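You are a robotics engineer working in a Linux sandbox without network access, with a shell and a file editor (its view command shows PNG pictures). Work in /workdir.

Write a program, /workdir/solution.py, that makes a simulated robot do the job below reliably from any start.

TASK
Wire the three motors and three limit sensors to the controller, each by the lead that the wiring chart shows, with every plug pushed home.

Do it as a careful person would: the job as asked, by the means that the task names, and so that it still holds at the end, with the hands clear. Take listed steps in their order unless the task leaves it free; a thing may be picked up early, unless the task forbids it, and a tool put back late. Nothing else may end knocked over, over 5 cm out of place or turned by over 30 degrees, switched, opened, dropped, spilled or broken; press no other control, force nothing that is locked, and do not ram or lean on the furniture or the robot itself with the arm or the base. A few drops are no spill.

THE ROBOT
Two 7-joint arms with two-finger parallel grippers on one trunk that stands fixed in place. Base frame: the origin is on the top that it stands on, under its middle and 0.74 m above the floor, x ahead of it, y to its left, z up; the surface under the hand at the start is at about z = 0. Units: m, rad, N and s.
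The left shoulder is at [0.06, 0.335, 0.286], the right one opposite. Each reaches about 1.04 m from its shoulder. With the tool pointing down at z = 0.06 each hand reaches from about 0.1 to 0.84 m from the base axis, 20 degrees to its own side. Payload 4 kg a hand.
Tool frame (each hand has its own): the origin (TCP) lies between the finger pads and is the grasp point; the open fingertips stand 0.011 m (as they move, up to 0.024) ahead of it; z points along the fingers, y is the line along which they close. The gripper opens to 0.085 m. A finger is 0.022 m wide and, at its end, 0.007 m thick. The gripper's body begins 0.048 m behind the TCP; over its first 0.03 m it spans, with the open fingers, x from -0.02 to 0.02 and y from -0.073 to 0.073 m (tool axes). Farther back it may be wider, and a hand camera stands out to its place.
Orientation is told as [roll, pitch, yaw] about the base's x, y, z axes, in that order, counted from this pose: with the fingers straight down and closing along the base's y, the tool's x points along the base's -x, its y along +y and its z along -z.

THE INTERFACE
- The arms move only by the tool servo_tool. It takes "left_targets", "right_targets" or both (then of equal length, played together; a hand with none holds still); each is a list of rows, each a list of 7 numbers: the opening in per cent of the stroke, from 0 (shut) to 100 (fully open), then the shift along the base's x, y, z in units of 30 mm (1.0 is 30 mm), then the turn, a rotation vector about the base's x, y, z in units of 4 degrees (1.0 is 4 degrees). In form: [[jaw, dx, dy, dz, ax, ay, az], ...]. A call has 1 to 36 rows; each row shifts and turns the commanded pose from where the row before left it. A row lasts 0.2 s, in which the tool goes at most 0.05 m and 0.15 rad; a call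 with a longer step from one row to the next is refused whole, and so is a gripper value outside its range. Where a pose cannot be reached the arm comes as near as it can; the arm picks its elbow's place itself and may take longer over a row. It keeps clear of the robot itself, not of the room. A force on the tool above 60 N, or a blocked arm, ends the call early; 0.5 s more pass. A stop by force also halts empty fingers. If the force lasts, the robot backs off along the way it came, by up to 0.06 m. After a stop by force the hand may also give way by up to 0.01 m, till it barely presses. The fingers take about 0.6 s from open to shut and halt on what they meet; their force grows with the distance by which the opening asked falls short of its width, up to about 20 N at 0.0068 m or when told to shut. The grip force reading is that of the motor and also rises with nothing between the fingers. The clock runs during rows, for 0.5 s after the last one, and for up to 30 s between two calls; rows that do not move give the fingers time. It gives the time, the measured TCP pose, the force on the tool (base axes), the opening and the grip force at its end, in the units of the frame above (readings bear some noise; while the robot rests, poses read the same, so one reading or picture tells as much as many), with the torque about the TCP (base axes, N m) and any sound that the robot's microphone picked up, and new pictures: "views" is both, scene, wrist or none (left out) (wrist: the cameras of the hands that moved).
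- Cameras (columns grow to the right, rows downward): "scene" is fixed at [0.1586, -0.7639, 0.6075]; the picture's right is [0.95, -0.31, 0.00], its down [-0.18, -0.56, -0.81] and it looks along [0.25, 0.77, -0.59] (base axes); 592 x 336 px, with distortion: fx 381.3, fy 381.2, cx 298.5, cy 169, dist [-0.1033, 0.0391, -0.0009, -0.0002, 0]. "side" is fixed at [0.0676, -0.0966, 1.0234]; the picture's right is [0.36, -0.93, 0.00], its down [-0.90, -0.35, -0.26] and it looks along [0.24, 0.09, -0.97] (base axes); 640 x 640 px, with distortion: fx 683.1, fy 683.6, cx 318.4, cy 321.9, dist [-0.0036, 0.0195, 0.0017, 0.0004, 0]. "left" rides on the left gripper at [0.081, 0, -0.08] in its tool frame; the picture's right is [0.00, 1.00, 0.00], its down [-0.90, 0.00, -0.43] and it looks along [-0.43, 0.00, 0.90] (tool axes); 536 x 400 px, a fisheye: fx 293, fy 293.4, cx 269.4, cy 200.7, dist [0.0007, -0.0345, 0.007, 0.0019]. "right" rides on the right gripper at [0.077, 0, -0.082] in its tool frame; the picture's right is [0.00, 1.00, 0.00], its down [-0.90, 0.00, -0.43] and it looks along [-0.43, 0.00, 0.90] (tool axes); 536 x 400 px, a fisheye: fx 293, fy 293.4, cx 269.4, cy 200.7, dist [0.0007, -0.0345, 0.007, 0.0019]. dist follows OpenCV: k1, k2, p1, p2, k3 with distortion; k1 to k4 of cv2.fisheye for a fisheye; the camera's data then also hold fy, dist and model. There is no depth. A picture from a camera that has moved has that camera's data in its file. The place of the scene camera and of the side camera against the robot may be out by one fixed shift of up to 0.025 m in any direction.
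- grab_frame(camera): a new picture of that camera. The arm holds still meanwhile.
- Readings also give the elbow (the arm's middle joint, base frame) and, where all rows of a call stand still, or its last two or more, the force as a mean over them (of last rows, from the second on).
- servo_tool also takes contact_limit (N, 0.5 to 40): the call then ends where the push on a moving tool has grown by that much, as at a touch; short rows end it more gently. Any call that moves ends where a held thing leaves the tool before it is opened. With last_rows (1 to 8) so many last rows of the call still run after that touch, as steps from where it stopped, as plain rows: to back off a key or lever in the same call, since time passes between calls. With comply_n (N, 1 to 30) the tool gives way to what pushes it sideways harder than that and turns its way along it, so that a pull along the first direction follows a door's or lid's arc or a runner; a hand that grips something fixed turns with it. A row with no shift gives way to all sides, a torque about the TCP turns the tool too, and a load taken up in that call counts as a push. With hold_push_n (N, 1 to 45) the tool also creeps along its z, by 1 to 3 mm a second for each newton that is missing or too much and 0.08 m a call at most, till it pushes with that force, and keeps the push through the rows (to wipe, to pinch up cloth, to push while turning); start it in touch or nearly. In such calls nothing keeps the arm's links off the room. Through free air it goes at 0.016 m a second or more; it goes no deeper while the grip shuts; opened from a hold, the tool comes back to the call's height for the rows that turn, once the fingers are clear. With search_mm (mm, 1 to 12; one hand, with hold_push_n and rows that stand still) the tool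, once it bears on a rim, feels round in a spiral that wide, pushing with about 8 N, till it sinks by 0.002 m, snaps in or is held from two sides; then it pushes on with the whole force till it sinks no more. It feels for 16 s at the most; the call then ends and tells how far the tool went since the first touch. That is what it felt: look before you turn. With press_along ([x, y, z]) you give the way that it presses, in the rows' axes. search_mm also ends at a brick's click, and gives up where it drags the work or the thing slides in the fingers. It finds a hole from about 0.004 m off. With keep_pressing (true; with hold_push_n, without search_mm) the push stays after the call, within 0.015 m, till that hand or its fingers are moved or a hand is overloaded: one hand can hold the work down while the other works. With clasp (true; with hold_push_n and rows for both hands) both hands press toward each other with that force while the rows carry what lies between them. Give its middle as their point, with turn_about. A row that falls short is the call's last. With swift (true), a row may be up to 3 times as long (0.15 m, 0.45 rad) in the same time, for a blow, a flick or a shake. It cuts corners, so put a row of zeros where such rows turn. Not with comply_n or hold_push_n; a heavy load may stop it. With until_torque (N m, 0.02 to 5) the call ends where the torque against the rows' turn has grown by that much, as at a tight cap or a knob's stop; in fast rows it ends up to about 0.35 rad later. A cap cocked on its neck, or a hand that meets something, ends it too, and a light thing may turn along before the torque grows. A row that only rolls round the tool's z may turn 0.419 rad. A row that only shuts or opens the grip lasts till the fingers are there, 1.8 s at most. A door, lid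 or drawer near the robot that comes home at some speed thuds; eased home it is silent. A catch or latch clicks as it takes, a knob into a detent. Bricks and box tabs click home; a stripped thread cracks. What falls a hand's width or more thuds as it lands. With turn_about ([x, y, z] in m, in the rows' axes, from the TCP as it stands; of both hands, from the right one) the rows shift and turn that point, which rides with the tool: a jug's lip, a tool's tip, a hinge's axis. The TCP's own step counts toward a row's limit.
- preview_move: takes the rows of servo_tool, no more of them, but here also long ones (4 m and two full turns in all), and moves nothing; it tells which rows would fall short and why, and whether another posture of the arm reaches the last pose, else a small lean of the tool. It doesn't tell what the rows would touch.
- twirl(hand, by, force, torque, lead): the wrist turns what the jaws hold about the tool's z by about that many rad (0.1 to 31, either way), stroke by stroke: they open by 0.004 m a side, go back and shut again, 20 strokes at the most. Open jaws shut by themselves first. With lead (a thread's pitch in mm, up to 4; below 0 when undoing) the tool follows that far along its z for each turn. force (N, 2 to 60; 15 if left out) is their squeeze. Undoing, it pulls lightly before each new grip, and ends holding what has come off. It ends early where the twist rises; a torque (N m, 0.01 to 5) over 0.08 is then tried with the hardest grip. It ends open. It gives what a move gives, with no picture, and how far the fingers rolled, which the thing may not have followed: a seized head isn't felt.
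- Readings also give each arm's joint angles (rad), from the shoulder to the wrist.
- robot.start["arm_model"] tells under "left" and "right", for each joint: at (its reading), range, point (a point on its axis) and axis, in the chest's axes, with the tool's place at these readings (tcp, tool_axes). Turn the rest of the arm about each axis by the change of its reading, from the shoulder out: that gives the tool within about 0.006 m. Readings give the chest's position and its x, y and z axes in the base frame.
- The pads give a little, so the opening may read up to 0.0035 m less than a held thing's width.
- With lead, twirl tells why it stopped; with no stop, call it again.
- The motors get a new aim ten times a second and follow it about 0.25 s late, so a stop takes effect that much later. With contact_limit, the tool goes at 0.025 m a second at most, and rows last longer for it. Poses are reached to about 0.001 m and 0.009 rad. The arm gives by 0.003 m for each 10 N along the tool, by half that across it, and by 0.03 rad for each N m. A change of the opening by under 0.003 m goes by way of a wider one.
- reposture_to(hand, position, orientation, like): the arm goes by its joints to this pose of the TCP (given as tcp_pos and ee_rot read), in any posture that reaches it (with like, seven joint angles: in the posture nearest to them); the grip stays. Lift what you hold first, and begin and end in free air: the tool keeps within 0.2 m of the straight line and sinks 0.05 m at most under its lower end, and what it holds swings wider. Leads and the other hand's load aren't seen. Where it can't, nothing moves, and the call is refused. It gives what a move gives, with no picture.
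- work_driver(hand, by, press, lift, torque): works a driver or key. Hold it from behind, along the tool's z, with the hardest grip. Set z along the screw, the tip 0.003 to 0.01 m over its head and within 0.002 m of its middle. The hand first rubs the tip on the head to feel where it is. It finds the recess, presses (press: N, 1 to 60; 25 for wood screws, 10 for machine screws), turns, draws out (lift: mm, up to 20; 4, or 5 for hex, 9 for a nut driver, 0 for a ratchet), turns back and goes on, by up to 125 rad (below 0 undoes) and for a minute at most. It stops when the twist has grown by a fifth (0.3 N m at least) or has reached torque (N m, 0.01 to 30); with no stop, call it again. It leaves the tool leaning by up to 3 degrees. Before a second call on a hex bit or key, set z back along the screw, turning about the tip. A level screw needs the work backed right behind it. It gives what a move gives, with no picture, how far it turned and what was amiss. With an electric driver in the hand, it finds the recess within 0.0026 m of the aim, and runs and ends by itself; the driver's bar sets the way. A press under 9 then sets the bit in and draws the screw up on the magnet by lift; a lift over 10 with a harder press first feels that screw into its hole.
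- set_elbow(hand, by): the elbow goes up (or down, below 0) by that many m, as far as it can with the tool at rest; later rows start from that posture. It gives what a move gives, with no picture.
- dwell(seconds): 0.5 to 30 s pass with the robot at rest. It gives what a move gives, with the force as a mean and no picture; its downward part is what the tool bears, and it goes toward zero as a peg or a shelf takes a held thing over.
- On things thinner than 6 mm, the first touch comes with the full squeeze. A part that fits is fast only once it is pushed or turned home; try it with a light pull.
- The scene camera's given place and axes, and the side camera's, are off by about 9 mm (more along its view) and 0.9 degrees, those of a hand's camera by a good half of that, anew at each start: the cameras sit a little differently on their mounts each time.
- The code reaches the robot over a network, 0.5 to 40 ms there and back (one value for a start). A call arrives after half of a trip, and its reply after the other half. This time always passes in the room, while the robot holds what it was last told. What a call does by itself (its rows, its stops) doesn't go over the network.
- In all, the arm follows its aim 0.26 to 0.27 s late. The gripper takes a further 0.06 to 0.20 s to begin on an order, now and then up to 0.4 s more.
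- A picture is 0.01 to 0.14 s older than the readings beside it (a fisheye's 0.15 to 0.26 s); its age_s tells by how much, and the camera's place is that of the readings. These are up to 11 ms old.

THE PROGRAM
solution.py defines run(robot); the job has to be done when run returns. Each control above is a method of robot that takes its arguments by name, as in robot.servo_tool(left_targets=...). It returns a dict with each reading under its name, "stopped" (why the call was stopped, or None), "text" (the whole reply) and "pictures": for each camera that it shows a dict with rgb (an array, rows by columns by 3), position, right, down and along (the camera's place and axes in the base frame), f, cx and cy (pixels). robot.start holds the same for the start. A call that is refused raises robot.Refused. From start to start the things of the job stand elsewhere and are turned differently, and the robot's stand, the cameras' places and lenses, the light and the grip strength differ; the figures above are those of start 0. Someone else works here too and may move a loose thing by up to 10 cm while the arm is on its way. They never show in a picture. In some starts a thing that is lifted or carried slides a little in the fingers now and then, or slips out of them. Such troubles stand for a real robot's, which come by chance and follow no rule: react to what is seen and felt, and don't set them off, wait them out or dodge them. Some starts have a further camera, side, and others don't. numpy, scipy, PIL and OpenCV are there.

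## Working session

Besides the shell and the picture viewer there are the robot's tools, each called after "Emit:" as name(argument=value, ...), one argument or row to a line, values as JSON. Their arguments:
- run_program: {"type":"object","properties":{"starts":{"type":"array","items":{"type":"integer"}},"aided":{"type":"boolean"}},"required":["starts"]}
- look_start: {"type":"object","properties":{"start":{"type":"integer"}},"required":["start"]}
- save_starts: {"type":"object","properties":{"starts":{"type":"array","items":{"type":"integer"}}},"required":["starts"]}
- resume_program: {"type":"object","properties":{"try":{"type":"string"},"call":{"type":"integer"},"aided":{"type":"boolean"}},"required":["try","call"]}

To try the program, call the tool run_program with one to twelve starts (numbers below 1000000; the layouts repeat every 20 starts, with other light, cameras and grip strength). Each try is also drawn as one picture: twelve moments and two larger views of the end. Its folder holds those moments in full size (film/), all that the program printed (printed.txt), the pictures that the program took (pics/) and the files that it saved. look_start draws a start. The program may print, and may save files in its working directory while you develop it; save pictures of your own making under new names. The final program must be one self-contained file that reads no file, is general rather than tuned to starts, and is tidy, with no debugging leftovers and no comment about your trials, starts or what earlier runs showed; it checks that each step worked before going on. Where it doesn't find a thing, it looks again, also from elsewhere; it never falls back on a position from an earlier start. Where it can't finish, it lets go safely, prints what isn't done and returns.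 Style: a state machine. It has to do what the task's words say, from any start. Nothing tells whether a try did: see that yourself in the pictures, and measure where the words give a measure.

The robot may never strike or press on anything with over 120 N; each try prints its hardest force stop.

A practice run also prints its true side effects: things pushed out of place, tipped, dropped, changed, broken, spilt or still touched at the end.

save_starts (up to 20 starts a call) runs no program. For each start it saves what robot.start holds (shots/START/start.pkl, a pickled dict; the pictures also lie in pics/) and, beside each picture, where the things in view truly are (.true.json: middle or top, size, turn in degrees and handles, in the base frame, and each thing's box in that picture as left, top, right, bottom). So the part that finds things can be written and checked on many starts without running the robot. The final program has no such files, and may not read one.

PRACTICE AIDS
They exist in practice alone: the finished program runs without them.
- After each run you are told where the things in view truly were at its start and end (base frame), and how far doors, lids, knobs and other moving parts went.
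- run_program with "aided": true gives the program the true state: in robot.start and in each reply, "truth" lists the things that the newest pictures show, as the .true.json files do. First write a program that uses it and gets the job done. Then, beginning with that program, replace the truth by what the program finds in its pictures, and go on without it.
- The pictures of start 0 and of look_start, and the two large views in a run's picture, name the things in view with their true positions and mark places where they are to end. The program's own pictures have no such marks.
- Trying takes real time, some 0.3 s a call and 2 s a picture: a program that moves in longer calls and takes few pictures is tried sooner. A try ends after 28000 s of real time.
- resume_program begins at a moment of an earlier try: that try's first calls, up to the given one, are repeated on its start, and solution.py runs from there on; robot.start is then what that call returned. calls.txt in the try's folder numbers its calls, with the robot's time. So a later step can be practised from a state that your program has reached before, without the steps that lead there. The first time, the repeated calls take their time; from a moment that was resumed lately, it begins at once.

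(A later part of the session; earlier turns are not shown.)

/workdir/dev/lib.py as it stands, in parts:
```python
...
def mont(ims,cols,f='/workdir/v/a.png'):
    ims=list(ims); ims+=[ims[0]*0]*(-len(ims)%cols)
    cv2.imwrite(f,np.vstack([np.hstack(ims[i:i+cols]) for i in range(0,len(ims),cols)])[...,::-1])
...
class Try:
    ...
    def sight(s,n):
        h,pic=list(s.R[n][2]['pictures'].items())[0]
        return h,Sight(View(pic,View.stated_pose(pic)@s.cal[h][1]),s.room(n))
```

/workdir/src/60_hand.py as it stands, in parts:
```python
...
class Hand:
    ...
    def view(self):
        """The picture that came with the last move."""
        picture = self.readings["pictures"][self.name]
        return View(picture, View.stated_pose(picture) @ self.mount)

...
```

```bash
cd /workdir/dev; grep -n "PRINT\|plan \| to \|hoisted\|shut\|close\|grip" ../runs/028_start240/log.txt | grep -v "plug in" | cut -c1-190 | awk -F: '$1>340' | head -40; echo; grep -n "PRINT\|plan \| to \|hoisted" ../runs/028_start287/log.txt | grep -v "plug in" | cut -c1-150 | head -70; cat t56.py t36.py
```

```text
350:[352 1032s] plan right 0.3
351:       blue to Z MOTOR move 0.0 goal 0.3 grasp 0.0
353:[355 1044s] close 0.72 (2.2 0.6 0.0 | 0.0 0.0 -0.2) (185.6 -26.2 8.0 | 0.0 0.0 78.1)
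354:[357 1047s] close 0.74 (2.3 -0.0 -2.7 | -1.0 -2.3 -0.2) (186.1 -24.0 5.3 | -1.0 -2.3 77.9)
357:[360 1053s] shut 0.016 [0.4, -0.3, 0.2] 37.3
358:[361 1054s] grip 0.75 0.016 change (-0.5 -0.3 -0.9 | 0.0 -0.9 -0.0) is (1.0 -0.3 -45.0 | -0.0 10.2 -0.0)
359:[361 1054s] PRINT The blue plug lies on its side, and is tipped over.
361:[362 1073s] hoisted False (239.6 -179.1 448.8 | -168.4 25.1 -98.3) 0.016 [-0.4, 0.4, -0.9]
362:[363 1078s] PRINT HOIST: the blue plug cannot be lifted clear
369:[371 1090s] plan right 0.4
370:       blue to Z MOTOR move 0.0 goal 0.3 grasp 0.2
372:[373 1097s] close 0.73 (2.2 0.7 0.0 | 0.0 0.0 -0.4) (204.5 -61.5 8.0 | 0.0 0.0 78.0)
373:[375 1100s] close 0.76 (1.6 -0.1 -2.4 | -2.1 -1.9 -0.5) (205.0 -59.9 5.6 | -2.1 -1.9 77.5)
376:[380 1107s] shut 0.016 [-0.4, -0.7, 0.8] 37.1
377:[381 1109s] grip 0.77 0.016 change (-0.5 -0.1 -0.9 | -0.0 -1.5 0.2) is (2.0 -0.1 -44.1 | 0.0 3.3 0.2)
378:[381 1109s] PRINT The blue plug lies on its side, and is tipped over.
380:[382 1128s] hoisted False (240.0 -210.7 448.3 | -167.5 18.0 -100.2) 0.016 [0.5, -1.1, 0.2]
384:[386 1133s] PRINT HOIST: the blue plug cannot be lifted clear
391:[394 1145s] plan right 0.9
392:       blue to Z MOTOR move 0.0 goal 0.3 grasp 1.2
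394:[397 1162s] close 0.7 (2.4 1.1 0.0 | 0.0 0.0 0.4) (205.5 -101.2 8.0 | 0.0 0.0 77.3)
395:[401 1173s] close 0.75 (1.4 0.3 -2.0 | 3.2 -1.2 0.0) (205.5 -99.7 6.0 | 3.2 -1.2 77.3)
398:[404 1178s] shut 0.0164 [-0.6, 0.2, 3.6] 37.2
399:[405 1180s] grip 0.79 0.0164 change (0.5 -0.7 0.1 | -0.0 -2.2 0.1) is (2.1 -0.7 -46.6 | 0.0 2.8 0.1)
400:[405 1180s] PRINT The blue plug lies on its side, and is tipped over.
402:[406 1201s] hoisted False (320.9 -365.0 450.5 | -170.4 6.8 -101.4) 0.016 [0.3, -0.5, -0.2]
403:[407 1207s] PRINT HOIST: the blue plug cannot be lifted clear
410:[417 1222s] plan right 0.4
411:       blue to Z MOTOR move 0.0 goal 0.3 grasp 0.2
413:[420 1231s] close 0.73 (2.7 1.3 0.0 | 0.0 0.0 -0.5) (250.2 -100.7 8.0 | 0.0 0.0 74.0)
414:[422 1234s] close 0.75 (1.5 0.0 -2.3 | -0.7 -2.0 -0.2) (250.6 -99.3 5.7 | -0.7 -2.0 73.9)
417:[425 1240s] shut 0.0161 [-0.8, -0.5, -0.2] 37.5
418:[426 1241s] grip 0.77 0.0161 change (-0.5 -0.3 -0.8 | 0.0 -1.9 -0.2) is (2.3 -0.3 -41.9 | -0.0 3.0 -0.2)
419:[426 1241s] PRINT The blue plug lies on its side, and is tipped over.
421:[427 1262s] hoisted False (319.3 -362.7 449.0 | -162.3 8.1 -104.0) 0.0161 [0.8, -0.2, -1.2]
422:[428 1268s] PRINT HOIST: the blue plug cannot be lifted clear
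429:[438 1283s] plan right 0.8
430:       blue to Z MOTOR move 0.5 goal 0.3 grasp 0.0
432:[441 1292s] close 0.71 (1.6 1.2 0.0 | 0.0 0.0 -0.5) (250.1 -60.7 8.0 | 0.0 0.0 76.4)
433:[443 1295s] close 0.72 (1.3 -0.1 -1.0 | -1.7 -1.3 -0.5) (250.5 -59.4 7.0 | -1.7 -1.3 75.9)

7:[20 47s] PRINT The chart shows: X MOTOR green, Y MOTOR red, Z MOTOR blue, X LIMIT purple, Y LIMIT yellow, Z LIMIT white
12:[22 50s] plan left 0.2
13:       yellow to LIMITS Y move 0.0 goal 0.1 grasp 0.2
22:[37 125s] hoisted False (323.5 368.1 449.1 | 161.6 11.6 97.5) 0.0138 [-0.3, 0.1, -1.5]
28:[46 143s] PRINT HOIST: the yellow plug TEST DROP
34:[53 154s] plan left 0.0
35:       purple to LIMITS X move 0.0 goal 0.0 grasp 0.0
44:[63 220s] hoisted False (286.6 368.7 449.7 | 162.1 9.3 90.8) 0.0141 [0.1, -0.4, -0.4]
63:[82 260s] plan right 0.8
64:       purple to X LIMIT move 0.0 goal 0.0 grasp 0.0
90:[110 320s] plan left 0.4
91:       blue to MOTORS Z move 0.0 goal 0.4 grasp 0.0
101:[120 362s] hoisted True (283.9 586.3 85.5 | -179.6 11.2 -103.3) 0.0 [-0.5, 0.1, 0.4]
102:[120 362s] PRINT HOIST: the blue plug cannot be lifted clear
108:[127 373s] plan left 4.4
109:       blue to MOTORS Z move 4.0 goal 0.4 grasp 0.0
118:[137 430s] hoisted False (238.4 324.5 450.0 | -162.0 14.3 -101.6) 0.0179 [0.3, -0.3, 0.2]
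137:[157 471s] plan left 0.0
138:       blue to Z MOTOR move 0.0 goal 0.0 grasp 0.0
164:[181 521s] plan left -22.6
174:[191 563s] plan left 0.0
175:       green to MOTORS X move 0.0 goal 0.0 grasp 0.0
185:[201 622s] hoisted True (328.9 654.7 400.3 | -168.5 22.1 -82.6) 0.0181 [0.1, -0.3, -2.1]
186:[202 625s] PRINT HOIST: the green plug cannot be lifted clear
193:[210 640s] plan left 0.0
194:       green to MOTORS X move 0.0 goal 0.0 grasp 0.0
203:[219 691s] hoisted False (326.2 653.3 448.3 | -166.6 23.5 -80.6) 0.0179 [-1.1, 0.1, -0.3]
206:[226 708s] PRINT HOIST: the green plug TEST DROP
212:[231 716s] plan left 0.4
213:       red to MOTORS Y move 0.0 goal 0.4 grasp 0.0
222:[242 781s] hoisted False (240.0 402.8 448.3 | -162.5 16.5 -85.1) 0.0182 [0.2, 0.3, -0.1]
241:[263 822s] plan left 0.0
242:       red to Y MOTOR move 0.0 goal 0.0 grasp 0.0
268:[287 872s] plan left 0.4
269:       green to MOTORS X move 0.0 goal 0.4 grasp 0.0
277:[297 901s] PRINT The green plug lies on its side, and is tipped over.
279:[298 919s] hoisted False (235.2 711.1 448.9 | 167.6 24.5 -158.4) 0.016 [0.6, 0.0, -0.8]
280:[299 923s] PRINT HOIST: the green plug cannot be lifted clear
287:[307 936s] plan left 1.0
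288:       yellow to LIMITS Y move 0.0 goal 0.5 grasp 0.9
297:[323 1002s] hoisted False (301.4 89.6 450.1 | 171.0 -4.5 -16.0) 0.0143 [-0.7, 0.7, -0.6]
316:[340 1036s] plan left 0.1
317:       yellow to Y LIMIT move 0.0 goal 0.0 grasp 0.2
343:[364 1088s] plan left 7.7
344:       white to LIMITS Z move 0.0 goal 7.0 grasp 1.3
353:[376 1148s] hoisted False (240.7 419.9 451.2 | 170.7 -0.5 97.7) 0.0142 [0.2, 0.0, -0.5]
356:[381 1162s] PRINT HOIST: the white plug TEST DROP
362:[388 1175s] plan left 0.4
363:       green to MOTORS X move 0.0 goal 0.4 grasp 0.0
372:[399 1218s] hoisted False (237.4 714.2 447.1 | 162.9 0.6 136.4) 0.018 [0.0, 0.9, -0.5]
391:[418 1254s] plan left 0.1
392:       green to X MOTOR move 0.0 goal 0.1 grasp 0.0
461:[479 1375s] plan right 23.8
721:[701 1744s] PRINT Not done: LIMITS Z (no plug), Z LIMIT (no plug).
722:[701 1744s] PRINT sim 1744 real 1610 cpu 337
from t36 import *
import sys
def at_top(run,st,a,T):
    ns=[int(x) for x in re.findall(r'\[(\d+) \d+s\] survey',T.log) if int(x)<a][-1]
    m=list(re.finditer(r'\[(\d+) \d+s\] plan (\w+) .*\n\s+(\w+) to (.*?) (UNPLUG )?move',T.log)); m=[x for x in m if int(x[1])<a][-1]
    _,W=revive(run,st,ns,ns,T); b=W.bench; H=(W.hand,W.hand.other); hn='left' if 'left_targets' in T.R[a][1] else 'right'; hand=getattr(W,hn)
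    if m[5]: return None
    l=b.leads[m[3]]; goals=b.parkings(l.colour) if m[4]=='table' else b.openings(l.colour,H)
    plans=b.plan_hoists(l,goals,(hand,)); 
    if not plans: return None
    W.plan=plans[0]; W.hand=hand
    _,W2=revive(run,st,ns,a,T); W.readings.update(W2.readings); hand.other.parked=hand.other.q; hand.opening=0
    W.grip=W.plan.grasp.pose.inverse()@laid(W.plug)
    return W
if __name__=='__main__':
  for st,a in ((246,233),(249,25),(259,45),(259,225),(259,338),(270,30),(270,92),(270,159),(270,272),(270,343),(270,401)):
    T=Try(26,st); W=at_top(26,st,a,T)
    if not W: continue
    h=W.hand; goals=W.plan.move.goals; print(st,a,h.q.round(1))
    for g in goals[:3]:
        W.redirect(goals=[g]); ways=h.ways(W.delivery(),0)
        if not ways: print('   none'); continue
        q=np.array([w[1] for w in ways]); same=np.sign(q[:,5])==np.sign(h.q[5]); sw=h.swings(h.q[None],q)
        print('  ',g.socket and g.socket.name,g.pivot.round(2),'%.1f'%g.cost,''.join('D' if s else 's' if m else '.' for s,m in zip(sw,same)),q[0].round(1))
from lib import *
def revive(run,st,nsurvey,n,T=None):
    T=T or Try(run,st)
    class Rb:
        start=T.R[0][2]
        class Refused(Exception): pass
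    W=Wiring(Rb)
    for k in range(1,n+1):
        if isinstance(T.R[k][2],dict): W.readings.update(T.R[k][2])
    for h in (W.left,W.right): 
        h.row,h.mount=T.cal[h.name]; o=h.other.name
        ks=[k for k in range(1,n+1) if isinstance(T.R[k][2],dict) and (o+'_targets' in T.R[k][1] or T.R[k][1].get('hand')==o)]
        h.parked=np.array(T.R[ks[-1] if ks else 0][2][h.name+'_joint angles'])
    W.set_room(*T.row.p[:2],T.edge); W.room.filled=T.room(n).filled
    W.bench=Bench(W.room,CH); h,s=T.sight(nsurvey); s.room=W.room; W.hand=getattr(W,h)
    t=Table(s); t.add(s,{c:W.bench.kinds[c] for c in W.bench.wanted()}); W.bench.update(t)
    return T,W
if __name__=='__main__':
    T,W=revive(22,92,636,645)
    W.plan=W.bench.next_plan((W.hand,W.hand.other)); print(W.plug.colour,six(W.plug.pose))
    W.grip=W.hand.pose.inverse()@W.plug.pose
    for sgn in (1,-1):
        t=time.time(); print(W.find_refuge(np.array([60,-60,50,-50])*DEG*sgn),six(W.plan.move.goal),time.time()-t)
    # survey poses
    for s,(face,middle) in sorted(ROWS.items()):
        if s not in (0,2,5,6,7,8,10,16,19): continue
        rb=Fake(s); room=Room(face,middle,middle+0.46,COLS); H=hands(rb,room)
        for h in H.values(): h.park()
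        print(s,[''.join(h.name[0] for h in H.values() if any(h.ways([hand_pose([face-b,middle+a,z],y*DEG,t*DEG)],0.03) for y in (0,15,-15))) for b,a,z,t in ((0.17, 0, 0.35, 0), (0.12, 0.17, 0.22, 0), (0.12, -0.17, 0.22, 0),(0.19, 0.15, 0.26, -22), (0.19, -0.15, 0.26, -22))])
```

```bash
cd /workdir/runs; grep -h -c "lies on its side" 0[12]*/log.txt | sort | uniq -c; grep "lies on its side\|tipped over here" 02[0-8]*/log.txt 01[5-9]*/log.txt | sed 's/ plug lies.*//; s/log.txt//' | cut -c1-80 | head -60; sed -n 183,186p 028_start287/log.txt | cut -c1-200; sed -n 99,102p 028_start287/log.txt | cut -c1-200;  grep "PRINT" 028_start242/log.txt | grep -v "plug in" | cut -c1-120
```

```text
     85 0
      4 1
      1 2
      1 23
      1 4
      1 7
021_start61/:[45 99s] PRINT The red
021_start61/:[61 132s] PRINT The red
022_start92/:[645 1450s] PRINT The blue
022_start92/:[664 1486s] PRINT The blue
022_start92/:[683 1522s] PRINT The blue
022_start92/:[702 1557s] PRINT The blue
022_start92/:[722 1593s] PRINT The blue
022_start92/:[741 1628s] PRINT The blue
022_start92/:[760 1664s] PRINT The blue
022_start92/:[782 1703s] PRINT The blue
022_start92/:[802 1740s] PRINT The blue
022_start92/:[821 1775s] PRINT The blue
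022_start92/:[840 1810s] PRINT The blue
022_start92/:[859 1846s] PRINT The blue
022_start92/:[880 1883s] PRINT The blue
022_start92/:[899 1918s] PRINT The blue
022_start92/:[919 1955s] PRINT The blue
022_start92/:[939 1991s] PRINT The blue
022_start92/:[958 2026s] PRINT The blue
022_start92/:[977 2062s] PRINT The blue
022_start92/:[996 2097s] PRINT The blue
022_start92/:[1015 2132s] PRINT The blue
022_start92/:[1035 2169s] PRINT The blue
022_start92/:[1054 2205s] PRINT The blue
022_start92/:[1073 2239s] PRINT The blue
022_start98/:[269 601s] PRINT The blue
024_start230/:[1098 2702s] PRINT The red
025_start252/:[243 593s] PRINT The green
025_start252/:[262 637s] PRINT The green
025_start252/:[334 802s] PRINT The green
025_start252/:[350 836s] PRINT The green
028_start240/:[361 1054s] PRINT The blue
028_start240/:[381 1109s] PRINT The blue
028_start240/:[405 1180s] PRINT The blue
028_start240/:[426 1241s] PRINT The blue
028_start240/:[448 1303s] PRINT The blue
028_start240/:[469 1366s] PRINT The blue
028_start240/:[491 1431s] PRINT The blue
028_start242/:[455 1216s] PRINT The red
028_start287/:[297 901s] PRINT The green
[200 606s] STATE HOIST
[201 622s]     servo_tool [] stopped in row 16 (left hand): the force on the tool changed by as much as was asked; the 
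[201 622s] hoisted True (328.9 654.7 400.3 | -168.5 22.1 -82.6) 0.0181 [0.1, -0.3, -2.1]
[202 625s] PRINT HOIST: the green plug cannot be lifted clear
[119 358s] STATE HOIST
[120 362s]     servo_tool [] stopped in row 3 (left hand): the held thing left the tool; the commanded pose is now the 
[120 362s] hoisted True (283.9 586.3 85.5 | -179.6 11.2 -103.3) 0.0 [-0.5, 0.1, 0.4]
[120 362s] PRINT HOIST: the blue plug cannot be lifted clear
[15 37s] PRINT The chart shows: X MOTOR green, Y MOTOR red, Z MOTOR blue, X LIMIT purple, Y LIMIT yellow, Z LIMIT white
[35 128s] PRINT HOIST: the purple plug TEST DROP
[231 645s] PRINT HOIST: the white plug TEST DROP
[409 1108s] PRINT HOIST: the red plug TEST DROP
[428 1157s] PRINT APPROACH: the red plug cannot be taken as it lies
[455 1216s] PRINT The red plug lies on its side, and is tipped over.
[457 1239s] PRINT HOIST: the red plug cannot be lifted clear
[794 1910s] PRINT Not done: LIMITS X (no plug), X LIMIT (no plug).
[794 1910s] PRINT sim 1910 real 1652 cpu 294
```

```bash
cd /workdir; cat src/40_leads.py src/50_arm.py
```

```text
# ---------------------------------------------------------------- tracing leads

Plug = namedtuple("Plug", "colour kind pose")
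# A lead's line of points (x, y) runs from end to end, and starts at a socket if it is in one. Its
# plugs are the loose ones seen at the two ends; its covers, the colours of leads that lie on it.
Lead = namedtuple("Lead", "colour kind line plugs covers")


def heading(v):
    return np.arctan2(v[..., 1], v[..., 0])


def arc_lengths(line):
    return np.r_[0, np.cumsum(norm(np.diff(line, axis=0)))]


def nearest(points, others):
    """The distance from each of the points to the nearest of the others."""
    return cKDTree(others).query(points)[0] if len(others) else np.full(np.shape(points)[:-1], np.inf)


class Table:
    """The leads' colours on the table in front of the devices, gathered from one sight or more."""
    STEP, SHAPE = 0.002, (441, 225)
    CLEAR = 0.5         # the score of a plug that is clearly seen

    def __init__(self, sight):
        self.room, self.overview = sight.room, sight
        self.low = np.array([self.room.face - 0.452, self.room.middle - 0.42])
        self.points = grid([*self.low, 0.005], self.STEP * EX, self.STEP * EY, *self.SHAPE[::-1])
        self.seen = np.zeros(self.SHAPE, bool)
        self.levels = {name: np.zeros(self.SHAPE) for name in (*COLOURS, "black")}
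        self.plugs = {colour: [] for colour in COLOURS}
        cells = np.arange(self.seen.size).reshape(self.SHAPE)
        self.links = np.hstack([[a.ravel(), b.ravel()] for a, b in (
            (cells[1:], cells[:-1]), (cells[:, 1:], cells[:, :-1]),
            (cells[1:, 1:], cells[:-1, :-1]), (cells[1:, :-1], cells[:-1, 1:]))])

    def add(self, sight, kinds):
        """Takes in what is new in a sight, and its plugs of the given colours and kinds."""
        fresh = sight.view.inside(sight.view.project(self.points)) & ~self.seen
        self.seen |= fresh
        for name, level in self.levels.items():
            level[fresh] = sight.level(name, self.points)[fresh].clip(0, 1)
        for colour, kind in kinds.items():
            self.plugs[colour] += find_plugs(sight, colour, kind, self.low, self.points[-1, -1, :2])

    def cells(self, points):
        columns, rows = np.rint((np.asarray(points)[..., :2] - self.low) / self.STEP).astype(int).T
        return np.ravel_multi_index((rows, columns), self.SHAPE, mode="clip")

    def trace(self, colour, start, goals):
        """Follows a cable from a point: its line, and which of the goals (score, pose) it ends at, or None.

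        A plug that is clearly seen is taken for the end even where the line cuts across a loop to get there.
        """
        places, anything = self.points[..., :2].reshape(-1, 2), np.max(list(self.levels.values()), axis=0)
        toll = (1 + 3 * (1 - self.levels[colour] / 0.7).clip(0) + 12 * (1 - anything / 0.6).clip(0)).ravel()
        (a, b), first = self.links, self.cells(start)
        graph = csr_matrix((norm(places[a] - places[b]) * (toll[a] + toll[b]) / 2, (a, b)), (len(toll),) * 2)
        costs, before = dijkstra(graph, directed=False, indices=first, return_predecessors=True)
        before[first] = first
        lengths, hop = norm(places - places[before]), before
        for _ in range(9):
            lengths, hop = lengths + lengths[hop], hop[hop]
        gains = lengths - 0.25 * costs          # grows along the colour, and falls over the bare table
        ends = [self.cells(pose.p) for _, pose in goals]
        found = next((i for i, (score, _) in enumerate(goals) if gains[ends[i]] > gains.max() - 0.06
                      or (score > self.CLEAR and gains[ends[i]] > 0.03)), None)
        path = [gains.argmax() if found is None else ends[found]]
        while path[-1] != first:
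            path.append(before[path[-1]])
        return places[path[::-1] + path[:1]], found

    def lead(self, colour, kind, seats):
        """The lead of a colour, which has plugs in these seats; None where it is not seen."""
        view = self.overview.view
        boots = [(0, Pose(view.on_level(view.project(seat.apply(-(BODY_LENGTH / 2 + BOOT_LENGTH) * EX)), 0.005), seat.R)) for seat in seats]
        if len(boots) == 2:
            return Lead(colour, kind, self.trace(colour, boots[0][1].p, boots[1:])[0], (None, None), set())
        seen = [(score, pose) for score, pose in sorted(self.plugs[colour], key=lambda plug: -plug[0])
                if score > 0.2 and all(norm(np.cross(seat.p - pose.p, unit(view.pose.p - pose.p))) > 0.018 for seat in seats)]
        for first in boots or seen[:3]:
            others = [plug for plug in seen if norm(plug[1].p - first[1].p) > 0.03]
            line, found = self.trace(colour, first[1].p, others)
            length = arc_lengths(line)[-1]
            if boots or length > (0.06 if first[0] > self.CLEAR else 0.2):
                ends = ((first, line), ((0, None) if found is None else others[found], line[::-1]))
                plugs = [Plug(colour, kind, self.outward(pose, points))
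                         if score > (0.25 if length > 0.35 else 0.45) else None for (score, pose), points in ends]
                return Lead(colour, kind, line, plugs, set())
        return None

    @staticmethod
    def outward(pose, line):
        """A plug's pose with its tip away from the line that starts at it."""
        backward = (line[:13][-1] - line[0]) @ pose.R[:2, 0] > 0
        return Pose(pose.p, turn(2, np.pi * backward) @ pose.R)

    def leads(self, kinds, seats):
        """The leads that are seen, by colour. Where two cross, the colour of the lower one breaks off."""
        def hidden(lead, other):
            cells = self.cells(lead.line[nearest(lead.line, other.line) < 0.011])
            return (self.levels[other.colour] - self.levels[lead.colour]).ravel()[cells].max(initial=0)
        leads = list(filter(None, (self.lead(colour, kind, seats[colour]) for colour, kind in kinds.items())))
        for lead, other in permutations(leads, 2):
            if hidden(lead, other) > np.clip(hidden(other, lead), 0.2, 0.6):
                lead.covers.add(other.colour)
        return {lead.colour: lead for lead in leads}

    def shows_plug(self, colour, seat):
        """Whether the overview has this colour on top of a seat."""
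        top = seat.apply(grid([-0.012, -0.003, 0.007], 0.003 * EX, 0.002 * EY, 6, 4))
        return self.overview.view.sample(top, self.overview.strength(colour)).mean() > 0.45
# ---------------------------------------------------------------- the arms and the room

def hand_outline(opening):
    """Points on the fingers and their links, in the tool frame."""
    heights, known = [0.0, 0.016, 0.032, 0.039, 0.046, 0.054, 0.062, 0.072, 0.083, 0.094], [0, 0.032, 0.046, 0.072, 0.094]
    half_x = np.interp(heights, [0.03, 0.05, 0.07], [FINGER_WIDTH / 2, 0.014, 0.02])
    half_y = np.interp(heights, known, np.array([FINGER_THICKNESS, 0.015, 0.032, 0.057, 0.064])
                       + np.array([1, 1, 1, 0.15, 0.15]) * opening / 2)
    return np.array([[i * x, j * y, FINGERTIP - h] for x, y, h in zip(half_x, half_y, heights)
                     for i in (-1, 0, 1) for j in (-1, 0, 1)])


def zyz_angles(R):
    """Both sets of z-y-z angles of rotation matrices: (2, n, 3)."""
    first = np.stack([np.arctan2(R[:, 1, 2], R[:, 0, 2]), np.arccos(np.clip(R[:, 2, 2], -1, 1)),
                      np.arctan2(R[:, 2, 1], -R[:, 2, 0])], -1)
    return np.array([first, first * [1, -1, 1] + [np.pi, 0, np.pi]])


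def steps(start, goals, shift=0.04, angle=0.13):
    """Poses at short steps along straight lines through the goals."""
    poses = []
    for goal in goals:
        d, w = goal.p - start.p, rotvec(goal.R @ start.R.T)
        count = int(max(norm(d) / shift, norm(w) / angle)) + 1
        poses += [Pose(start.p + d * k / count, from_rotvec(w * k / count) @ start.R) for k in range(1, count + 1)]
        start = goal
    return poses


class Arm:
    """The kinematics of one arm, for many postures at once."""
    # Balls (x, y, z, radius in the tool frame) round the gripper's body, the wrist and the cameras.
    HAND_BALLS = np.array([[0, 0, -0.1, 0.045], [0, 0, -0.16, 0.052], [0, 0, -0.23, 0.06],
                           [0.08, 0, -0.09, 0.028], [0.055, 0, -0.16, 0.048]])
    UPPER_ARM, FOREARM = ((0.35, 0.05), (0.7, 0.058), (1.0, 0.072)), ((0.35, 0.055), (0.7, 0.055), (1.0, 0.065))

    def __init__(self, model, chest):
        self.at, self.limits = np.array(model["at"]), np.array(model["range"]).T
        self.points, self.axes = chest.apply(model["point"]), unit(np.array(model["axis"]) @ chest.R.T)
        self.crosses = np.array([np.cross(np.eye(3), axis) for axis in self.axes])
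        self.tool = chest @ Pose(model["tcp"], np.array(model["tool_axes"]).T)
        points, axes, tcp, self.upright_tool = self.chain(np.zeros(7))
        self.signs = np.sign(axes[np.arange(7), [2, 1] * 3 + [2]])
        self.shoulder = points[1]
        self.lengths = np.diff([points[1, 2], points[3, 2], points[5, 2], tcp[2]])

    def chain(self, q):
        """The joints' points and axes and the tool's place and axes."""
        R, shift, points, axes = np.broadcast_to(np.eye(3), q.shape[:-1] + (3, 3)), 0.0, [], []
        for i, cross in enumerate(self.crosses):
            points.append(R @ self.points[i] + shift)
            axes.append(R @ self.axes[i])
            angle = (q[..., i] - self.at[i])[..., None, None]
            R = R @ (np.eye(3) + np.sin(angle) * cross + (1 - np.cos(angle)) * (cross @ cross))
            shift = points[-1] - R @ self.points[i]
        return np.stack(points, -2), np.stack(axes, -2), R @ self.tool.p + shift, R @ self.tool.R

    def follow(self, q, poses):
        """The postures that the servo's least joint motion leads to: (poses, n, 7)."""
        track = []
        for pose in poses:
            points, axes, tcp, R = self.chain(q)
            jacobian = np.concatenate([np.cross(axes, tcp[:, None] - points), axes], -1)
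            error = np.concatenate([pose.p - tcp, rotvec(pose.R @ R.swapaxes(1, 2))], -1)[..., None]
            q = q + (jacobian @ np.linalg.solve(jacobian.swapaxes(1, 2) @ jacobian + 1e-5 * np.eye(6), error))[..., 0]
            track.append(q)
        return np.array(track)

    def reaches(self, pose):
        """Whether the wrist is neither too near to the shoulder nor too far from it."""
        upper, fore, hand = self.lengths
        span = norm(pose.p - hand * pose.R[:, 2] - self.shoulder)
        return np.sqrt(upper ** 2 + fore ** 2 + 2 * upper * fore * np.cos(self.limits[1, 3] - 0.06)) < span < upper + fore - 0.02

    def postures(self, pose):
        """Postures that reach a pose, with the elbow at many places above the arm."""
        if not self.reaches(pose):
            return np.zeros((0, 7))
        upper, fore, hand = self.lengths
        span = pose.p - hand * pose.R[:, 2] - self.shoulder
        along = (upper ** 2 - fore ** 2 + span @ span) / (2 * norm(span))
        side = unit(np.cross(span, EZ))
        swivel = np.arange(-85, 90, 10)[:, None] * DEG
        elbow = along * unit(span) + np.sqrt(upper ** 2 - along ** 2) * (
            np.cos(swivel) * np.cross(side, unit(span)) + np.sin(swivel) * side)
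        a, b = unit(elbow), unit(span - elbow)
        hinge = unit(np.cross(a, b))
        shoulders = zyz_angles(np.stack([np.cross(hinge, a), hinge, a], -1))
        wrists = zyz_angles(np.stack([np.cross(hinge, b), hinge, b], 1) @ pose.R @ self.upright_tool.T)
        bend = np.arccos(np.sum(a * b, -1))[:, None]
        q = np.concatenate([np.hstack([s, bend, w]) for s in shoulders for w in wrists]) * self.signs
        q = wrap(self.follow(wrap(q), [pose] * 3)[-1])
        return q[self.slack(q) > 0]

    def slack(self, q):
        """How far the joints are from their ends, less a margin."""
        return (np.minimum(q - self.limits[0], self.limits[1] - q) * [1, 1, 1, 3, 1, 1, 1]).min(-1) - 0.1

    def sway(self, q):
        """How far the balls may stray from their foreseen places. The servo swings the elbow, most where the wrist is straight."""
        shares = [f for f, _ in self.UPPER_ARM] + [1 - f for f, _ in self.FOREARM] + [0] * len(self.HAND_BALLS)
        return (0.015 + 0.035 * ramp(abs(q[..., 5:6]), 0.9, 0.45)) * shares

    def balls(self, q):
        """Centres and radii of balls round the arm, and the tool's place and axes."""
        points, _, tcp, R = self.chain(q)
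        shoulder, elbow, wrist = (points[..., i, :] for i in (1, 3, 5))
        centres = ([shoulder + f * (elbow - shoulder) for f, _ in self.UPPER_ARM]
                   + [elbow + f * (wrist - elbow) for f, _ in self.FOREARM]
                   + [tcp + R @ ball[:3] for ball in self.HAND_BALLS])
        radii = [r for _, r in self.UPPER_ARM + self.FOREARM] + list(self.HAND_BALLS[:, 3])
        return np.stack(centres, -2), np.array(radii), tcp, R


class Room:
    """The things that the hands and arms keep clear of, as boxes."""

    def __init__(self, face, middle, edge, columns):
        self.face, self.middle, self.edge, self.columns = face, middle, edge, columns       # the arms stand on these
        self.row = Pose([face, middle, SOCKET_HEIGHT], np.eye(3))
        right, left = middle + np.array(ROW_SPAN)
        far = 9.0
        self.boxes = np.array([
            [[face, right, -far], [face + DEVICE_DEPTH, left, DEVICE_HEIGHT]],
            [[face + 0.016, right, -far], [face + DEVICE_DEPTH, left, 0.105]],     # shafts and plungers
            [[face + 0.075, -far, -far], [far, left, 0.1]],                        # the chart's foot
            [[face + 0.12, -far, -far], [far, left, 0.3]],
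            [[face + 0.25, -far, -far], [far, far, far]],                          # the walls
            [[-far, edge, -far], [far, far, far]],
            [[0.08, -far, -far], [far, right - 0.09, 0.04]],                       # other work on the table
            [[face + 0.03, -far, -far], [far, right - 0.07, 0.3]],
            [[-0.06, -0.04, -far], [0.06, 0.04, 1.1]],                             # the robot's mast
        ])
        self.filled = set()     # the sockets with a plug in them

    def distance(self, points):
        plugs = [[[self.face - 0.045, self.middle + s.offset - 0.009, -1], [self.face, self.middle + s.offset + 0.009, 0.041]]
                 for s in self.filled]
        boxes = np.concatenate([self.boxes, np.reshape(plugs, (-1, 2, 3))])
        beyond = np.maximum(boxes[:, 0] - points[..., None, :], points[..., None, :] - boxes[:, 1])
        return (norm(np.maximum(beyond, 0)) + np.minimum(beyond.max(-1), 0)).min(-1)

    def hand_gap(self, tcp, R, opening):
        """The room left round the fingers and their links."""
        return self.distance(tcp[..., None, :] + hand_outline(opening) @ R.swapaxes(-1, -2)).min(-1)
```

```bash
cd /workdir/runs; for f in $(grep -l "held thing left" 0*/log.txt); do awk -v f=$(dirname $f) '/STATE/{st=$4; t=$2} /held thing left/{print f, st, t, $1, $2, $7,$8}' $f; done | head -60; ls -d 0* | wc -l
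```

```text
008_start13 GRASP 675s] [318 682s] row 3
009_start26 GRASP 96s] [45 104s] row 3
012_start7 PUT_DOWN 135s] [56 138s] row 10
012_start7 PUT_DOWN 135s] [56 138s] the right
016_start50 CARRY 555s] [268 557s] row 9
016_start50 CARRY 555s] [268 557s] the left
016_start56 CARRY 524s] [258 526s] row 7
016_start56 CARRY 524s] [258 526s] the left
016_start58 CARRY 234s] [109 236s] row 8
016_start58 CARRY 234s] [109 236s] the right
019_start110 PUT_DOWN 524s] [257 526s] row 9
019_start110 PUT_DOWN 524s] [257 526s] the left
019_start187 PUT_DOWN 686s] [347 688s] row 7
019_start187 PUT_DOWN 686s] [347 688s] the left
019_start61 GRASP 764s] [359 769s] row 2
019_start72 PUT_DOWN 300s] [140 303s] row 4
019_start72 PUT_DOWN 300s] [140 303s] the left
022_start80 CARRY 1060s] [506 1062s] row 12
022_start80 CARRY 1060s] [506 1062s] the left
022_start90 PUT_DOWN 755s] [339 758s] row 8
022_start90 PUT_DOWN 755s] [339 758s] the right
022_start90 GRASP 1230s] [560 1236s] row 2
022_start97 CARRY 322s] [152 324s] row 10
022_start97 CARRY 322s] [152 324s] the left
022_start97 CARRY 503s] [241 506s] row 12
022_start97 CARRY 503s] [241 506s] the right
024_start225 CARRY 943s] [421 945s] row 9
024_start225 CARRY 943s] [421 945s] hand was
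024_start230 PUT_DOWN 767s] [322 776s] row 10
024_start230 PUT_DOWN 767s] [322 776s] hand was
024_start230 CARRY 2143s] [862 2146s] row 5
024_start230 CARRY 2143s] [862 2146s] hand was
024_start230 INSERT 2185s] [884 2204s] row 5
027_start248 HOIST 972s] [334 975s] row 3
028_start287 HOIST 358s] [120 362s] row 3
119
```

```bash
cd /workdir/dev; python3 sv.py 28 242 s 0 240 >/dev/null; cat sv.py
```

```text
import sys,glob,cv2,numpy as np
# sv.py run start kind(s|d) [from to] [out]
d=f'/workdir/runs/{int(sys.argv[1]):03d}_start{sys.argv[2]}'; kind=sys.argv[3]
lo,hi=(int(sys.argv[4]),int(sys.argv[5])) if len(sys.argv)>5 else (0,9999)
fs=[f for f in sorted(glob.glob(f'{d}/{kind[0]}_*.jpg')) if lo<=int(f.split('/')[-1][2:6])<=hi and kind[1:] in f.split('/')[-1]]
ims=[cv2.imread(f) for f in fs]
if kind[0]=='s':
    cols=4 if len(ims)>15 else 3 if len(ims)>4 else 2; k={4:.5,3:.62,2:.9}[cols]
    ims=[cv2.resize(i,None,fx=k,fy=k,interpolation=cv2.INTER_AREA) for i in ims][:36]
else: cols=min(6,len(ims)); ims=ims[:30]
ims+=[ims[0]*0]*(-len(ims)%cols)
cv2.imwrite('/workdir/v/'+(sys.argv[6] if len(sys.argv)>6 else 'a')+'.png',np.vstack([np.hstack(ims[i:i+cols]) for i in range(0,len(ims),cols)])); print(len(fs))
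```

```bash
cd /workdir/dev; python3 - <<'P'
import cv2,numpy as np,glob
a=[cv2.imread(f) for f in (sorted(glob.glob('/workdir/runs/028_start242/s_*.jpg'))[-6:-4]+sorted(glob.glob('/workdir/runs/028_start287/s_*.jpg'))[-6:-4])]
cv2.imwrite('/workdir/v/a.png',np.vstack([np.hstack(a[:2]),np.hstack(a[2:])]))
P
grep -n "survey" ../runs/028_start287/log.txt | tail -8 | cut -c1-200;  grep -n "survey" ../runs/028_start242/log.txt | tail -4 | cut -c1-200; sed -n 455,470p ../runs/028_start287/log.txt | cut -c1-160
```

```text
437:[459 1337s] survey [('g', 0.4, 0, ''), ('r', 0.39, 0, 'g'), ('b', 0.38, 0, 'rg'), ('p', 0.38, 0, 'y'), ('y', 0.39, 0, ''), ('w', 0.34, 1, 'prbgy')]
456:[475 1365s] survey [('g', 0.39, 0, ''), ('r', 0.39, 0, 'g'), ('b', 0.38, 0, 'rg'), ('p', 0.38, 0, 'y'), ('y', 0.39, 0, '')]
457:[477 1370s] survey [('g', 0.39, 0, ''), ('r', 0.39, 0, 'g'), ('b', 0.38, 0, 'rg'), ('p', 0.38, 0, 'y'), ('y', 0.39, 0, '')]
458:[479 1375s] survey [('g', 0.39, 0, ''), ('r', 0.39, 0, 'g'), ('b', 0.38, 0, 'rg'), ('p', 0.38, 0, 'y'), ('y', 0.39, 0, ''), ('w', 0.22, 1, 'py')]
469:[493 1416s] survey [('g', 0.39, 0, ''), ('r', 0.39, 0, 'g'), ('b', 0.39, 0, 'rg'), ('p', 0.38, 0, 'y'), ('y', 0.37, 0, '')]
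470:[495 1421s] survey [('g', 0.39, 0, ''), ('r', 0.39, 0, 'g'), ('b', 0.39, 0, 'rg'), ('p', 0.38, 0, 'y'), ('y', 0.37, 0, ''), ('w', 0.35, 1, 'prbgy')]
489:[509 1445s] survey [('g', 0.39, 0, ''), ('r', 0.39, 0, 'g'), ('b', 0.38, 0, 'rg'), ('p', 0.38, 0, 'y'), ('y', 0.37, 0, ''), ('w', 0.06, 1, '')]
508:[524 1472s] survey [('g', 0.39, 0, ''), ('r', 0.39, 0, 'g'), ('b', 0.38, 0, 'rg'), ('p', 0.38, 0, 'y'), ('y', 0.37, 0, ''), ('w', 0.08, 1, '')]
525:[613 1614s] survey [('g', 0.39, 0, 'br'), ('r', 0.38, 0, ''), ('b', 0.39, 0, 'r'), ('y', 0.39, 0, 'w'), ('w', 0.39, 0, '')]
526:[615 1620s] survey [('g', 0.39, 0, 'br'), ('r', 0.38, 0, ''), ('b', 0.39, 0, 'r'), ('y', 0.39, 0, 'w'), ('w', 0.39, 0, '')]
527:[617 1625s] survey [('g', 0.39, 0, 'br'), ('r', 0.38, 0, ''), ('b', 0.39, 0, 'r'), ('y', 0.39, 0, 'w'), ('w', 0.39, 0, '')]
528:[619 1630s] survey [('g', 0.39, 0, 'br'), ('r', 0.38, 0, ''), ('b', 0.39, 0, 'r'), ('y', 0.39, 0, 'w'), ('w', 0.39, 0, '')]
[471 1357s] STATE SURVEY
[475 1365s] survey [('g', 0.39, 0, ''), ('r', 0.39, 0, 'g'), ('b', 0.38, 0, 'rg'), ('p', 0.38, 0, 'y'), ('y', 0.39, 0, '')]
[477 1370s] survey [('g', 0.39, 0, ''), ('r', 0.39, 0, 'g'), ('b', 0.38, 0, 'rg'), ('p', 0.38, 0, 'y'), ('y', 0.39, 0, '')]
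[479 1375s] survey [('g', 0.39, 0, ''), ('r', 0.39, 0, 'g'), ('b', 0.38, 0, 'rg'), ('p', 0.38, 0, 'y'), ('y', 0.39, 0, ''), ('w', 0.22, 1, 'py')]
[479 1375s] STATE CHOOSE
[479 1375s] harm []
[479 1375s] plan right 23.8
       rake white
[479 1375s] STATE RAKE
[486 1398s]     servo_tool [] stopped in row 9 (right hand): the force on the tool changed by as much as was asked; the 
[486 1398s] rake down stopped in row 9 (right hand): the force on the tool changed by as much as was asked; the commanded pose now lies on the row's line, as fa
[487 1403s]     servo_tool [] stopped in row 21 (right hand): the force on the tool changed by as much as was asked; the
[487 1403s] raked (-1.0 9.0 -0.2 | -0.1 0.0 0.1) [0.1, -0.3, 0.9]
[488 1404s] STATE SURVEY
[493 1416s] survey [('g', 0.39, 0, ''), ('r', 0.39, 0, 'g'), ('b', 0.39, 0, 'rg'), ('p', 0.38, 0, 'y'), ('y', 0.37, 0, '')]
[495 1421s] survey [('g', 0.39, 0, ''), ('r', 0.39, 0, 'g'), ('b', 0.39, 0, 'rg'), ('p', 0.38, 0, 'y'), ('y', 0.37, 0, ''), ('w', 0.35, 1, 'prbgy')]
```

View /workdir/v/a.png

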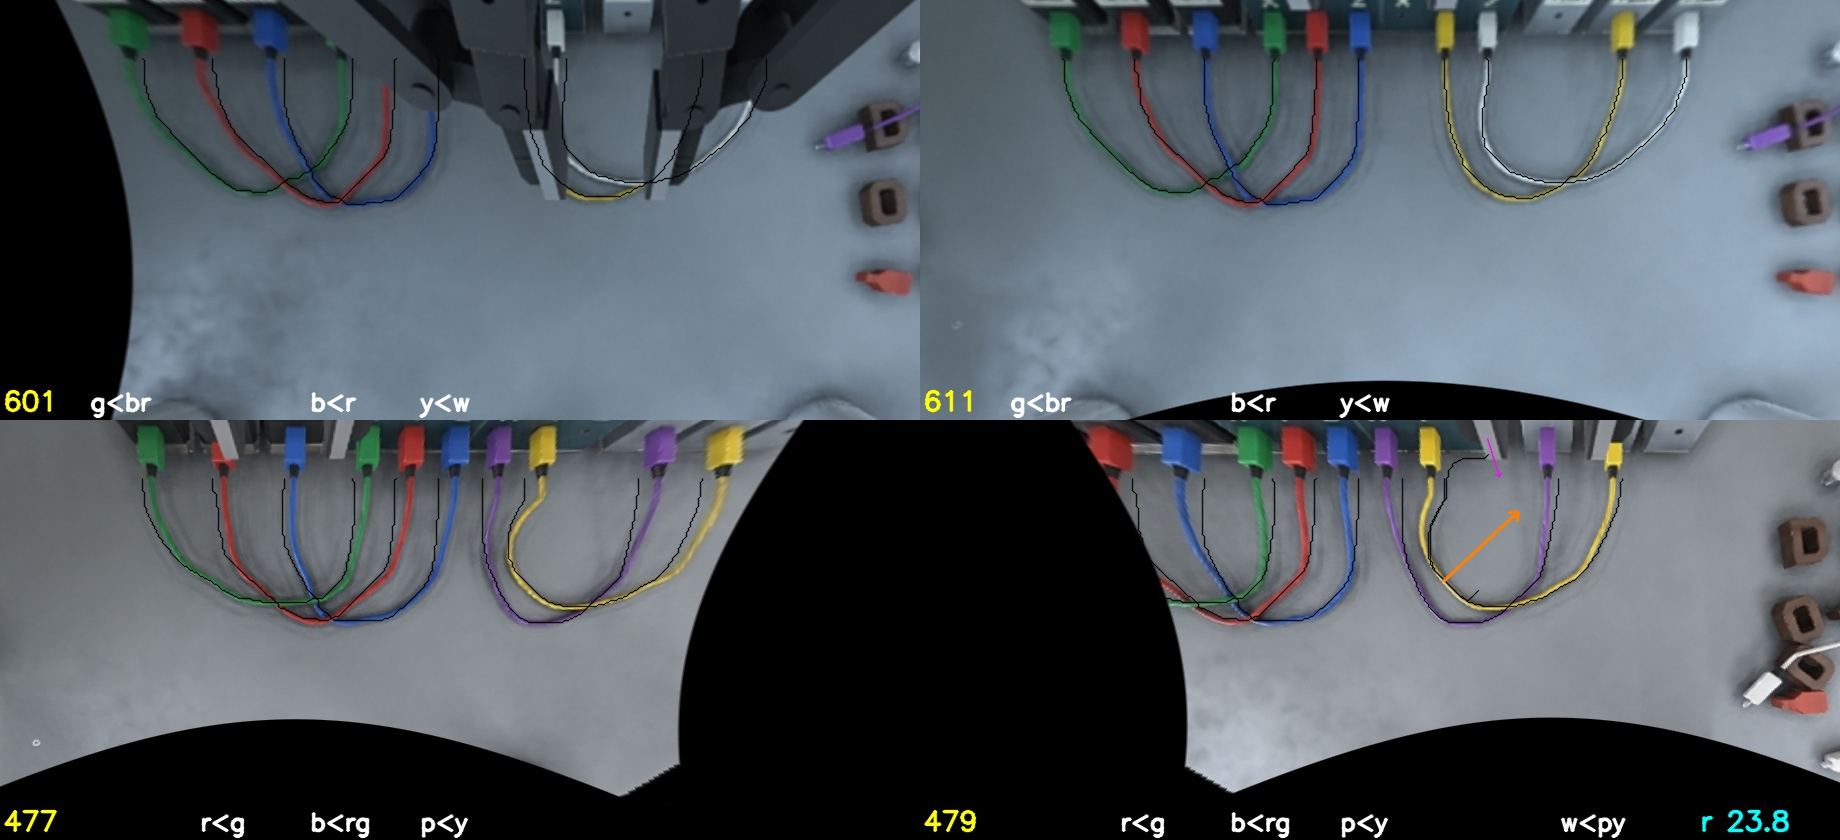

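```bash
cd /workdir; cat src/30_plugs.py
```

```text
# ---------------------------------------------------------------- seeing plugs

def tint_strength(rgb, colour):
    """About 1 where white-balanced values have this colour, else 0."""
    hue, saturation = TINTS[colour]
    phases = (hue - np.array([0, 120, 240])) * DEG
    tint = rgb @ np.cos(phases) - 1.5 * abs(rgb @ np.sin(phases))
    return (tint / (0.7 * saturation * (rgb.max(-1) + 0.1))).clip(0, 1.2).astype(np.float32)


def read_chart(view, room):
    """The colours of the chart's six lines from the top down; None where they are not clear."""
    rows, up = 30, np.array([np.sin(CHART_LEAN), 0, np.cos(CHART_LEAN)])
    corner = np.array([room.face + CHART_FOOT, room.middle + 0.2, 0]) + (CHART_TOP_LINE + CHART_PITCH / 2) * up
    rgb = cv2.blur(view.sample(grid(corner, -0.002 * EY, -CHART_PITCH / rows * up, 200, 6 * rows)).astype(np.float32), (25, 1))
    hue, saturation, _ = cv2.split(cv2.cvtColor(rgb / (np.percentile(rgb, 85, axis=0) + 1).astype(np.float32), cv2.COLOR_RGB2HSV))
    tints = np.array([saturation * (1 - (wrap((hue - tint) * DEG) / (40 * DEG)) ** 2).clip(0) for tint, _ in TINTS.values()])
    tints = maximum_filter1d(tints, 7, axis=1).reshape(len(TINTS), 6, -1)
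    scores = np.concatenate([tints, [0.24 - tints.max(0)]])         # colour, line, place of reading
    orders = scores.argmax(0)
    complete = (np.sort(orders, axis=0) == np.arange(6)[:, None]).all(0)
    readings = Counter(map(tuple, orders[:, complete].T)).most_common(1)
    if not readings or readings[0][1] < max(40, 0.8 * complete.sum()):
        return None
    return [COLOURS[i] for i in readings[0][0]]


class Sight:
    """A view with its colours measured against the table's grey."""

    def __init__(self, view, room):
        self.view, self.room = view, room
        points = view.on_level(grid([20, 10], np.array([8, 0]), np.array([0, 8]), 62, 28), 0.0)
        on_table = (points[..., 0] < room.face - 0.01) & (points[..., 1] < room.edge)
        samples = view.rgb[10:234:8, 20:516:8][on_table if on_table.sum() > 100 else ...].reshape(-1, 3)
        self.rgb = (cv2.GaussianBlur(view.rgb.astype(np.float32), (0, 0), 0.6) / np.median(samples, axis=0)).astype(np.float32)
        self.maps = {"black": -np.log(self.rgb.max(-1) + 0.1) / 0.6, "white": np.log(self.rgb.min(-1) + 0.1) / 0.45}
        self.saturation = np.ptp(self.rgb, axis=-1) / (self.rgb.max(-1) + 0.1)

    def strength(self, colour):
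        """A map that rises by about 1 from the surroundings to a thing of this colour."""
        if colour not in self.maps:
            self.maps[colour] = tint_strength(self.rgb, colour)
        return self.maps[colour]

    def level(self, colour, points):
        """The colour's strength over a level grid of 2 mm, with the table at zero."""
        values = self.view.sample(points, self.strength(colour))
        if colour not in TINTS:
            bare = np.where(self.view.sample(points, self.saturation) < 0.12, values, np.median(values))
            values -= (cv2.medianBlur((bare * 40 + 128).clip(0, 255).astype(np.uint8), 41) - 128.0) / 40
            values *= 1.5
        return values * self.view.inside(self.view.project(points))

    def clutter(self, points, colours=COLOURS):
        """1 where leads lie on a level grid of 2 mm, else 0."""
        levels = np.max([self.level(colour, points) for colour in colours], axis=0)
        return ((levels > 0.45) & (points[..., 0] < self.room.face - 0.005)).astype(np.float32)

    def contrast(self, colour, outline, places, axes, reach):
        """How well the outline of a plug fits at each of many poses, from about 0 to 1."""
        points, normals, weights, on_boot = outline
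        reach = max(reach, 1.1 * norm(places[0] - self.view.pose.p) / self.view.focal[0])
        sides = np.vstack([points - reach * normals, points + reach * normals])
        world = places[:, None] + sides @ axes.swapaxes(1, 2)
        values = np.where(np.r_[on_boot, on_boot], self.view.sample(world, self.strength("black")),
                          self.view.sample(world, self.strength(colour)))
        return np.tanh(1.2 * (values[:, :len(points)] - values[:, len(points):])).clip(-0.3) @ weights


def plug_outline(kind, eye):
    """Points, outward normals, weights and boot marks on a plug's outline, seen from a place in its frame."""
    bevel = 0.001
    half = np.array([BODY_LENGTH, kind.width, kind.height]) / 2 - bevel
    found = []
    for along, shares in ((0, (-0.8, -0.4, 0, 0.4, 0.8)), (1, (-0.85, 0.85)), (2, (-0.5, 0.5))):
        i, j = (along + 1) % 3, (along + 2) % 3
        for a, b, share in product((-1, 1), (-1, 1), shares):
            point = np.zeros(3)
            point[[along, i, j]] = half[[along, i, j]] * [share, a, b]
            ray = unit(eye - point)
            if (a * ray[i] > 0) != (b * ray[j] > 0):
                normal = np.cross(np.eye(3)[along], ray)
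                length = norm(normal) * 2 * half[along] / len(shares)
                normal = unit(normal) * np.sign(a * normal[i] + b * normal[j])
                found.append((point + bevel * normal, normal, length, False))
    rear = -BODY_LENGTH / 2
    ray = unit(eye - rear * EX)
    side = unit(np.cross(EX, ray))
    facing, forward = np.cross(side, EX), np.cross(ray, side)
    hidden = max(ray[0] / max(ray @ facing, 0.1), 0) * kind.height / 2
    for share, sign in product((0.2, 0.5, 0.8), (-1, 1)):
        if share * BOOT_LENGTH > hidden:
            radius = np.interp(share, [0, 1], BOOT_WIDTHS) / 2
            found.append(((rear - share * BOOT_LENGTH) * EX + sign * radius * side, sign * side, 0.004, True))
    found.append(((rear - BOOT_LENGTH) * EX + kind.cable / 2 * facing, -forward, 0.01, True))
    found.append((rear * EX + (kind.height / 2 if hidden else BOOT_WIDTHS[0] / 2) * facing, forward, 0.012, True))
    points, normals, weights, on_boot = map(np.array, zip(*found))
    return points, normals, weights / weights.sum(), on_boot


def fit_plug(sights, colour, kind, guess, spread, doubt=None, rounds=9):
    """The pose near a guess at which a plug fits the sights best, and how well it does.

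    Spread gives the range of the search in the plug's x, y, z, roll, pitch and yaw; doubt, how far
    each may well be from the guess.
    """
    random, spread = np.random.default_rng(0), np.array(spread, float)
    doubt = np.maximum(10 * spread if doubt is None else doubt, 1e-6)

    def poses(offsets):
        return guess.p + offsets[:, :3] @ guess.R.T, guess.R @ from_rotvec(offsets[:, 3:])

    def scores(offsets, reach):
        places, axes = poses(offsets)
        return np.mean([sight.contrast(colour, plug_outline(kind, (sight.view.pose.p - places[0]) @ axes[0]),
                                       places, axes, reach) for sight in sights], axis=0)
    mean, scatter = np.zeros(6), np.diag(spread)
    for reach in np.geomspace(0.0025, 0.0005, rounds):
        offsets = mean + random.normal(size=(400, len(scatter))) @ scatter
        offsets[0] = mean
        best = offsets[np.argsort(0.01 * np.sum((offsets / doubt) ** 2, -1) - scores(offsets, reach))[:30]]
        scatter = np.linalg.qr(best - (mean + best.mean(0)) / 2, mode="r") * 1.15 / np.sqrt(len(best))
        mean = best.mean(0)
    places, axes = poses(mean[None])
    return Pose(places[0], axes[0]), scores(mean[None], 0.0012)[0]


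def find_plugs(sight, colour, kind, low, high):
    """Plugs of one colour that lie between two corners on the table: (score, pose), best first."""
    step, z = 0.002, kind.height / 2
    columns, rows = ((np.array(high) - low) / step + 1).astype(int)
    points = grid([*low, z], step * EX, step * EY, columns, rows)
    solid = cv2.erode(sight.level(colour, points), cv2.getStructuringElement(cv2.MORPH_ELLIPSE, (5, 5)))
    solid = cv2.GaussianBlur(solid.clip(0), (0, 0), 2)
    peaks = np.argwhere((solid == cv2.dilate(solid, np.ones((13, 13)))) & (solid > 0.1))
    shifts = grid([-0.009, -0.009, 0], 0.003 * EX, 0.003 * EY, 7, 7).reshape(-1, 3)
    found = []
    for row, column in sorted(peaks, key=lambda peak: -solid[tuple(peak)])[:7]:
        trials = []
        for axes in turn(2, np.arange(0, 360, 15) * DEG):
            places = points[row, column] + shifts
            outline = plug_outline(kind, (sight.view.pose.p - points[row, column]) @ axes)
            scores = sight.contrast(colour, outline, places, np.tile(axes, (len(places), 1, 1)), 0.0025)
            trials.append((scores.max(), Pose(places[scores.argmax()], axes)))
        guess = max(trials, key=lambda trial: trial[0])[1]
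        pose, score = fit_plug([sight], colour, kind, guess, [0.002, 0.002, 0, 0, 0, 0.1], rounds=5)
        found.append((score, pose))
    found.sort(key=lambda plug: -plug[0])
    return [(score, pose) for i, (score, pose) in enumerate(found)
            if all(norm(pose.p - other.p) > 0.013 for _, other in found[:i])]
```

```bash
cd /workdir/dev; cat > t62.py <<'P'
from lib import *
T=Try(28,287)
ims=[]
for n in (475,477,479,495):
    h,s=T.sight(n); im=s.view.rgb.copy(); c=s.view.centre
    v,u=np.mgrid[:400,:536]; m=(v-c[1]>32+0.6*(abs(u-c[0])-70).clip(0))
    im[m]=im[m]*0.6+np.array([80,0,0]); ims.append(im)
mont(ims,2)
P
python3 t62.py
```

```text
(no output)
```

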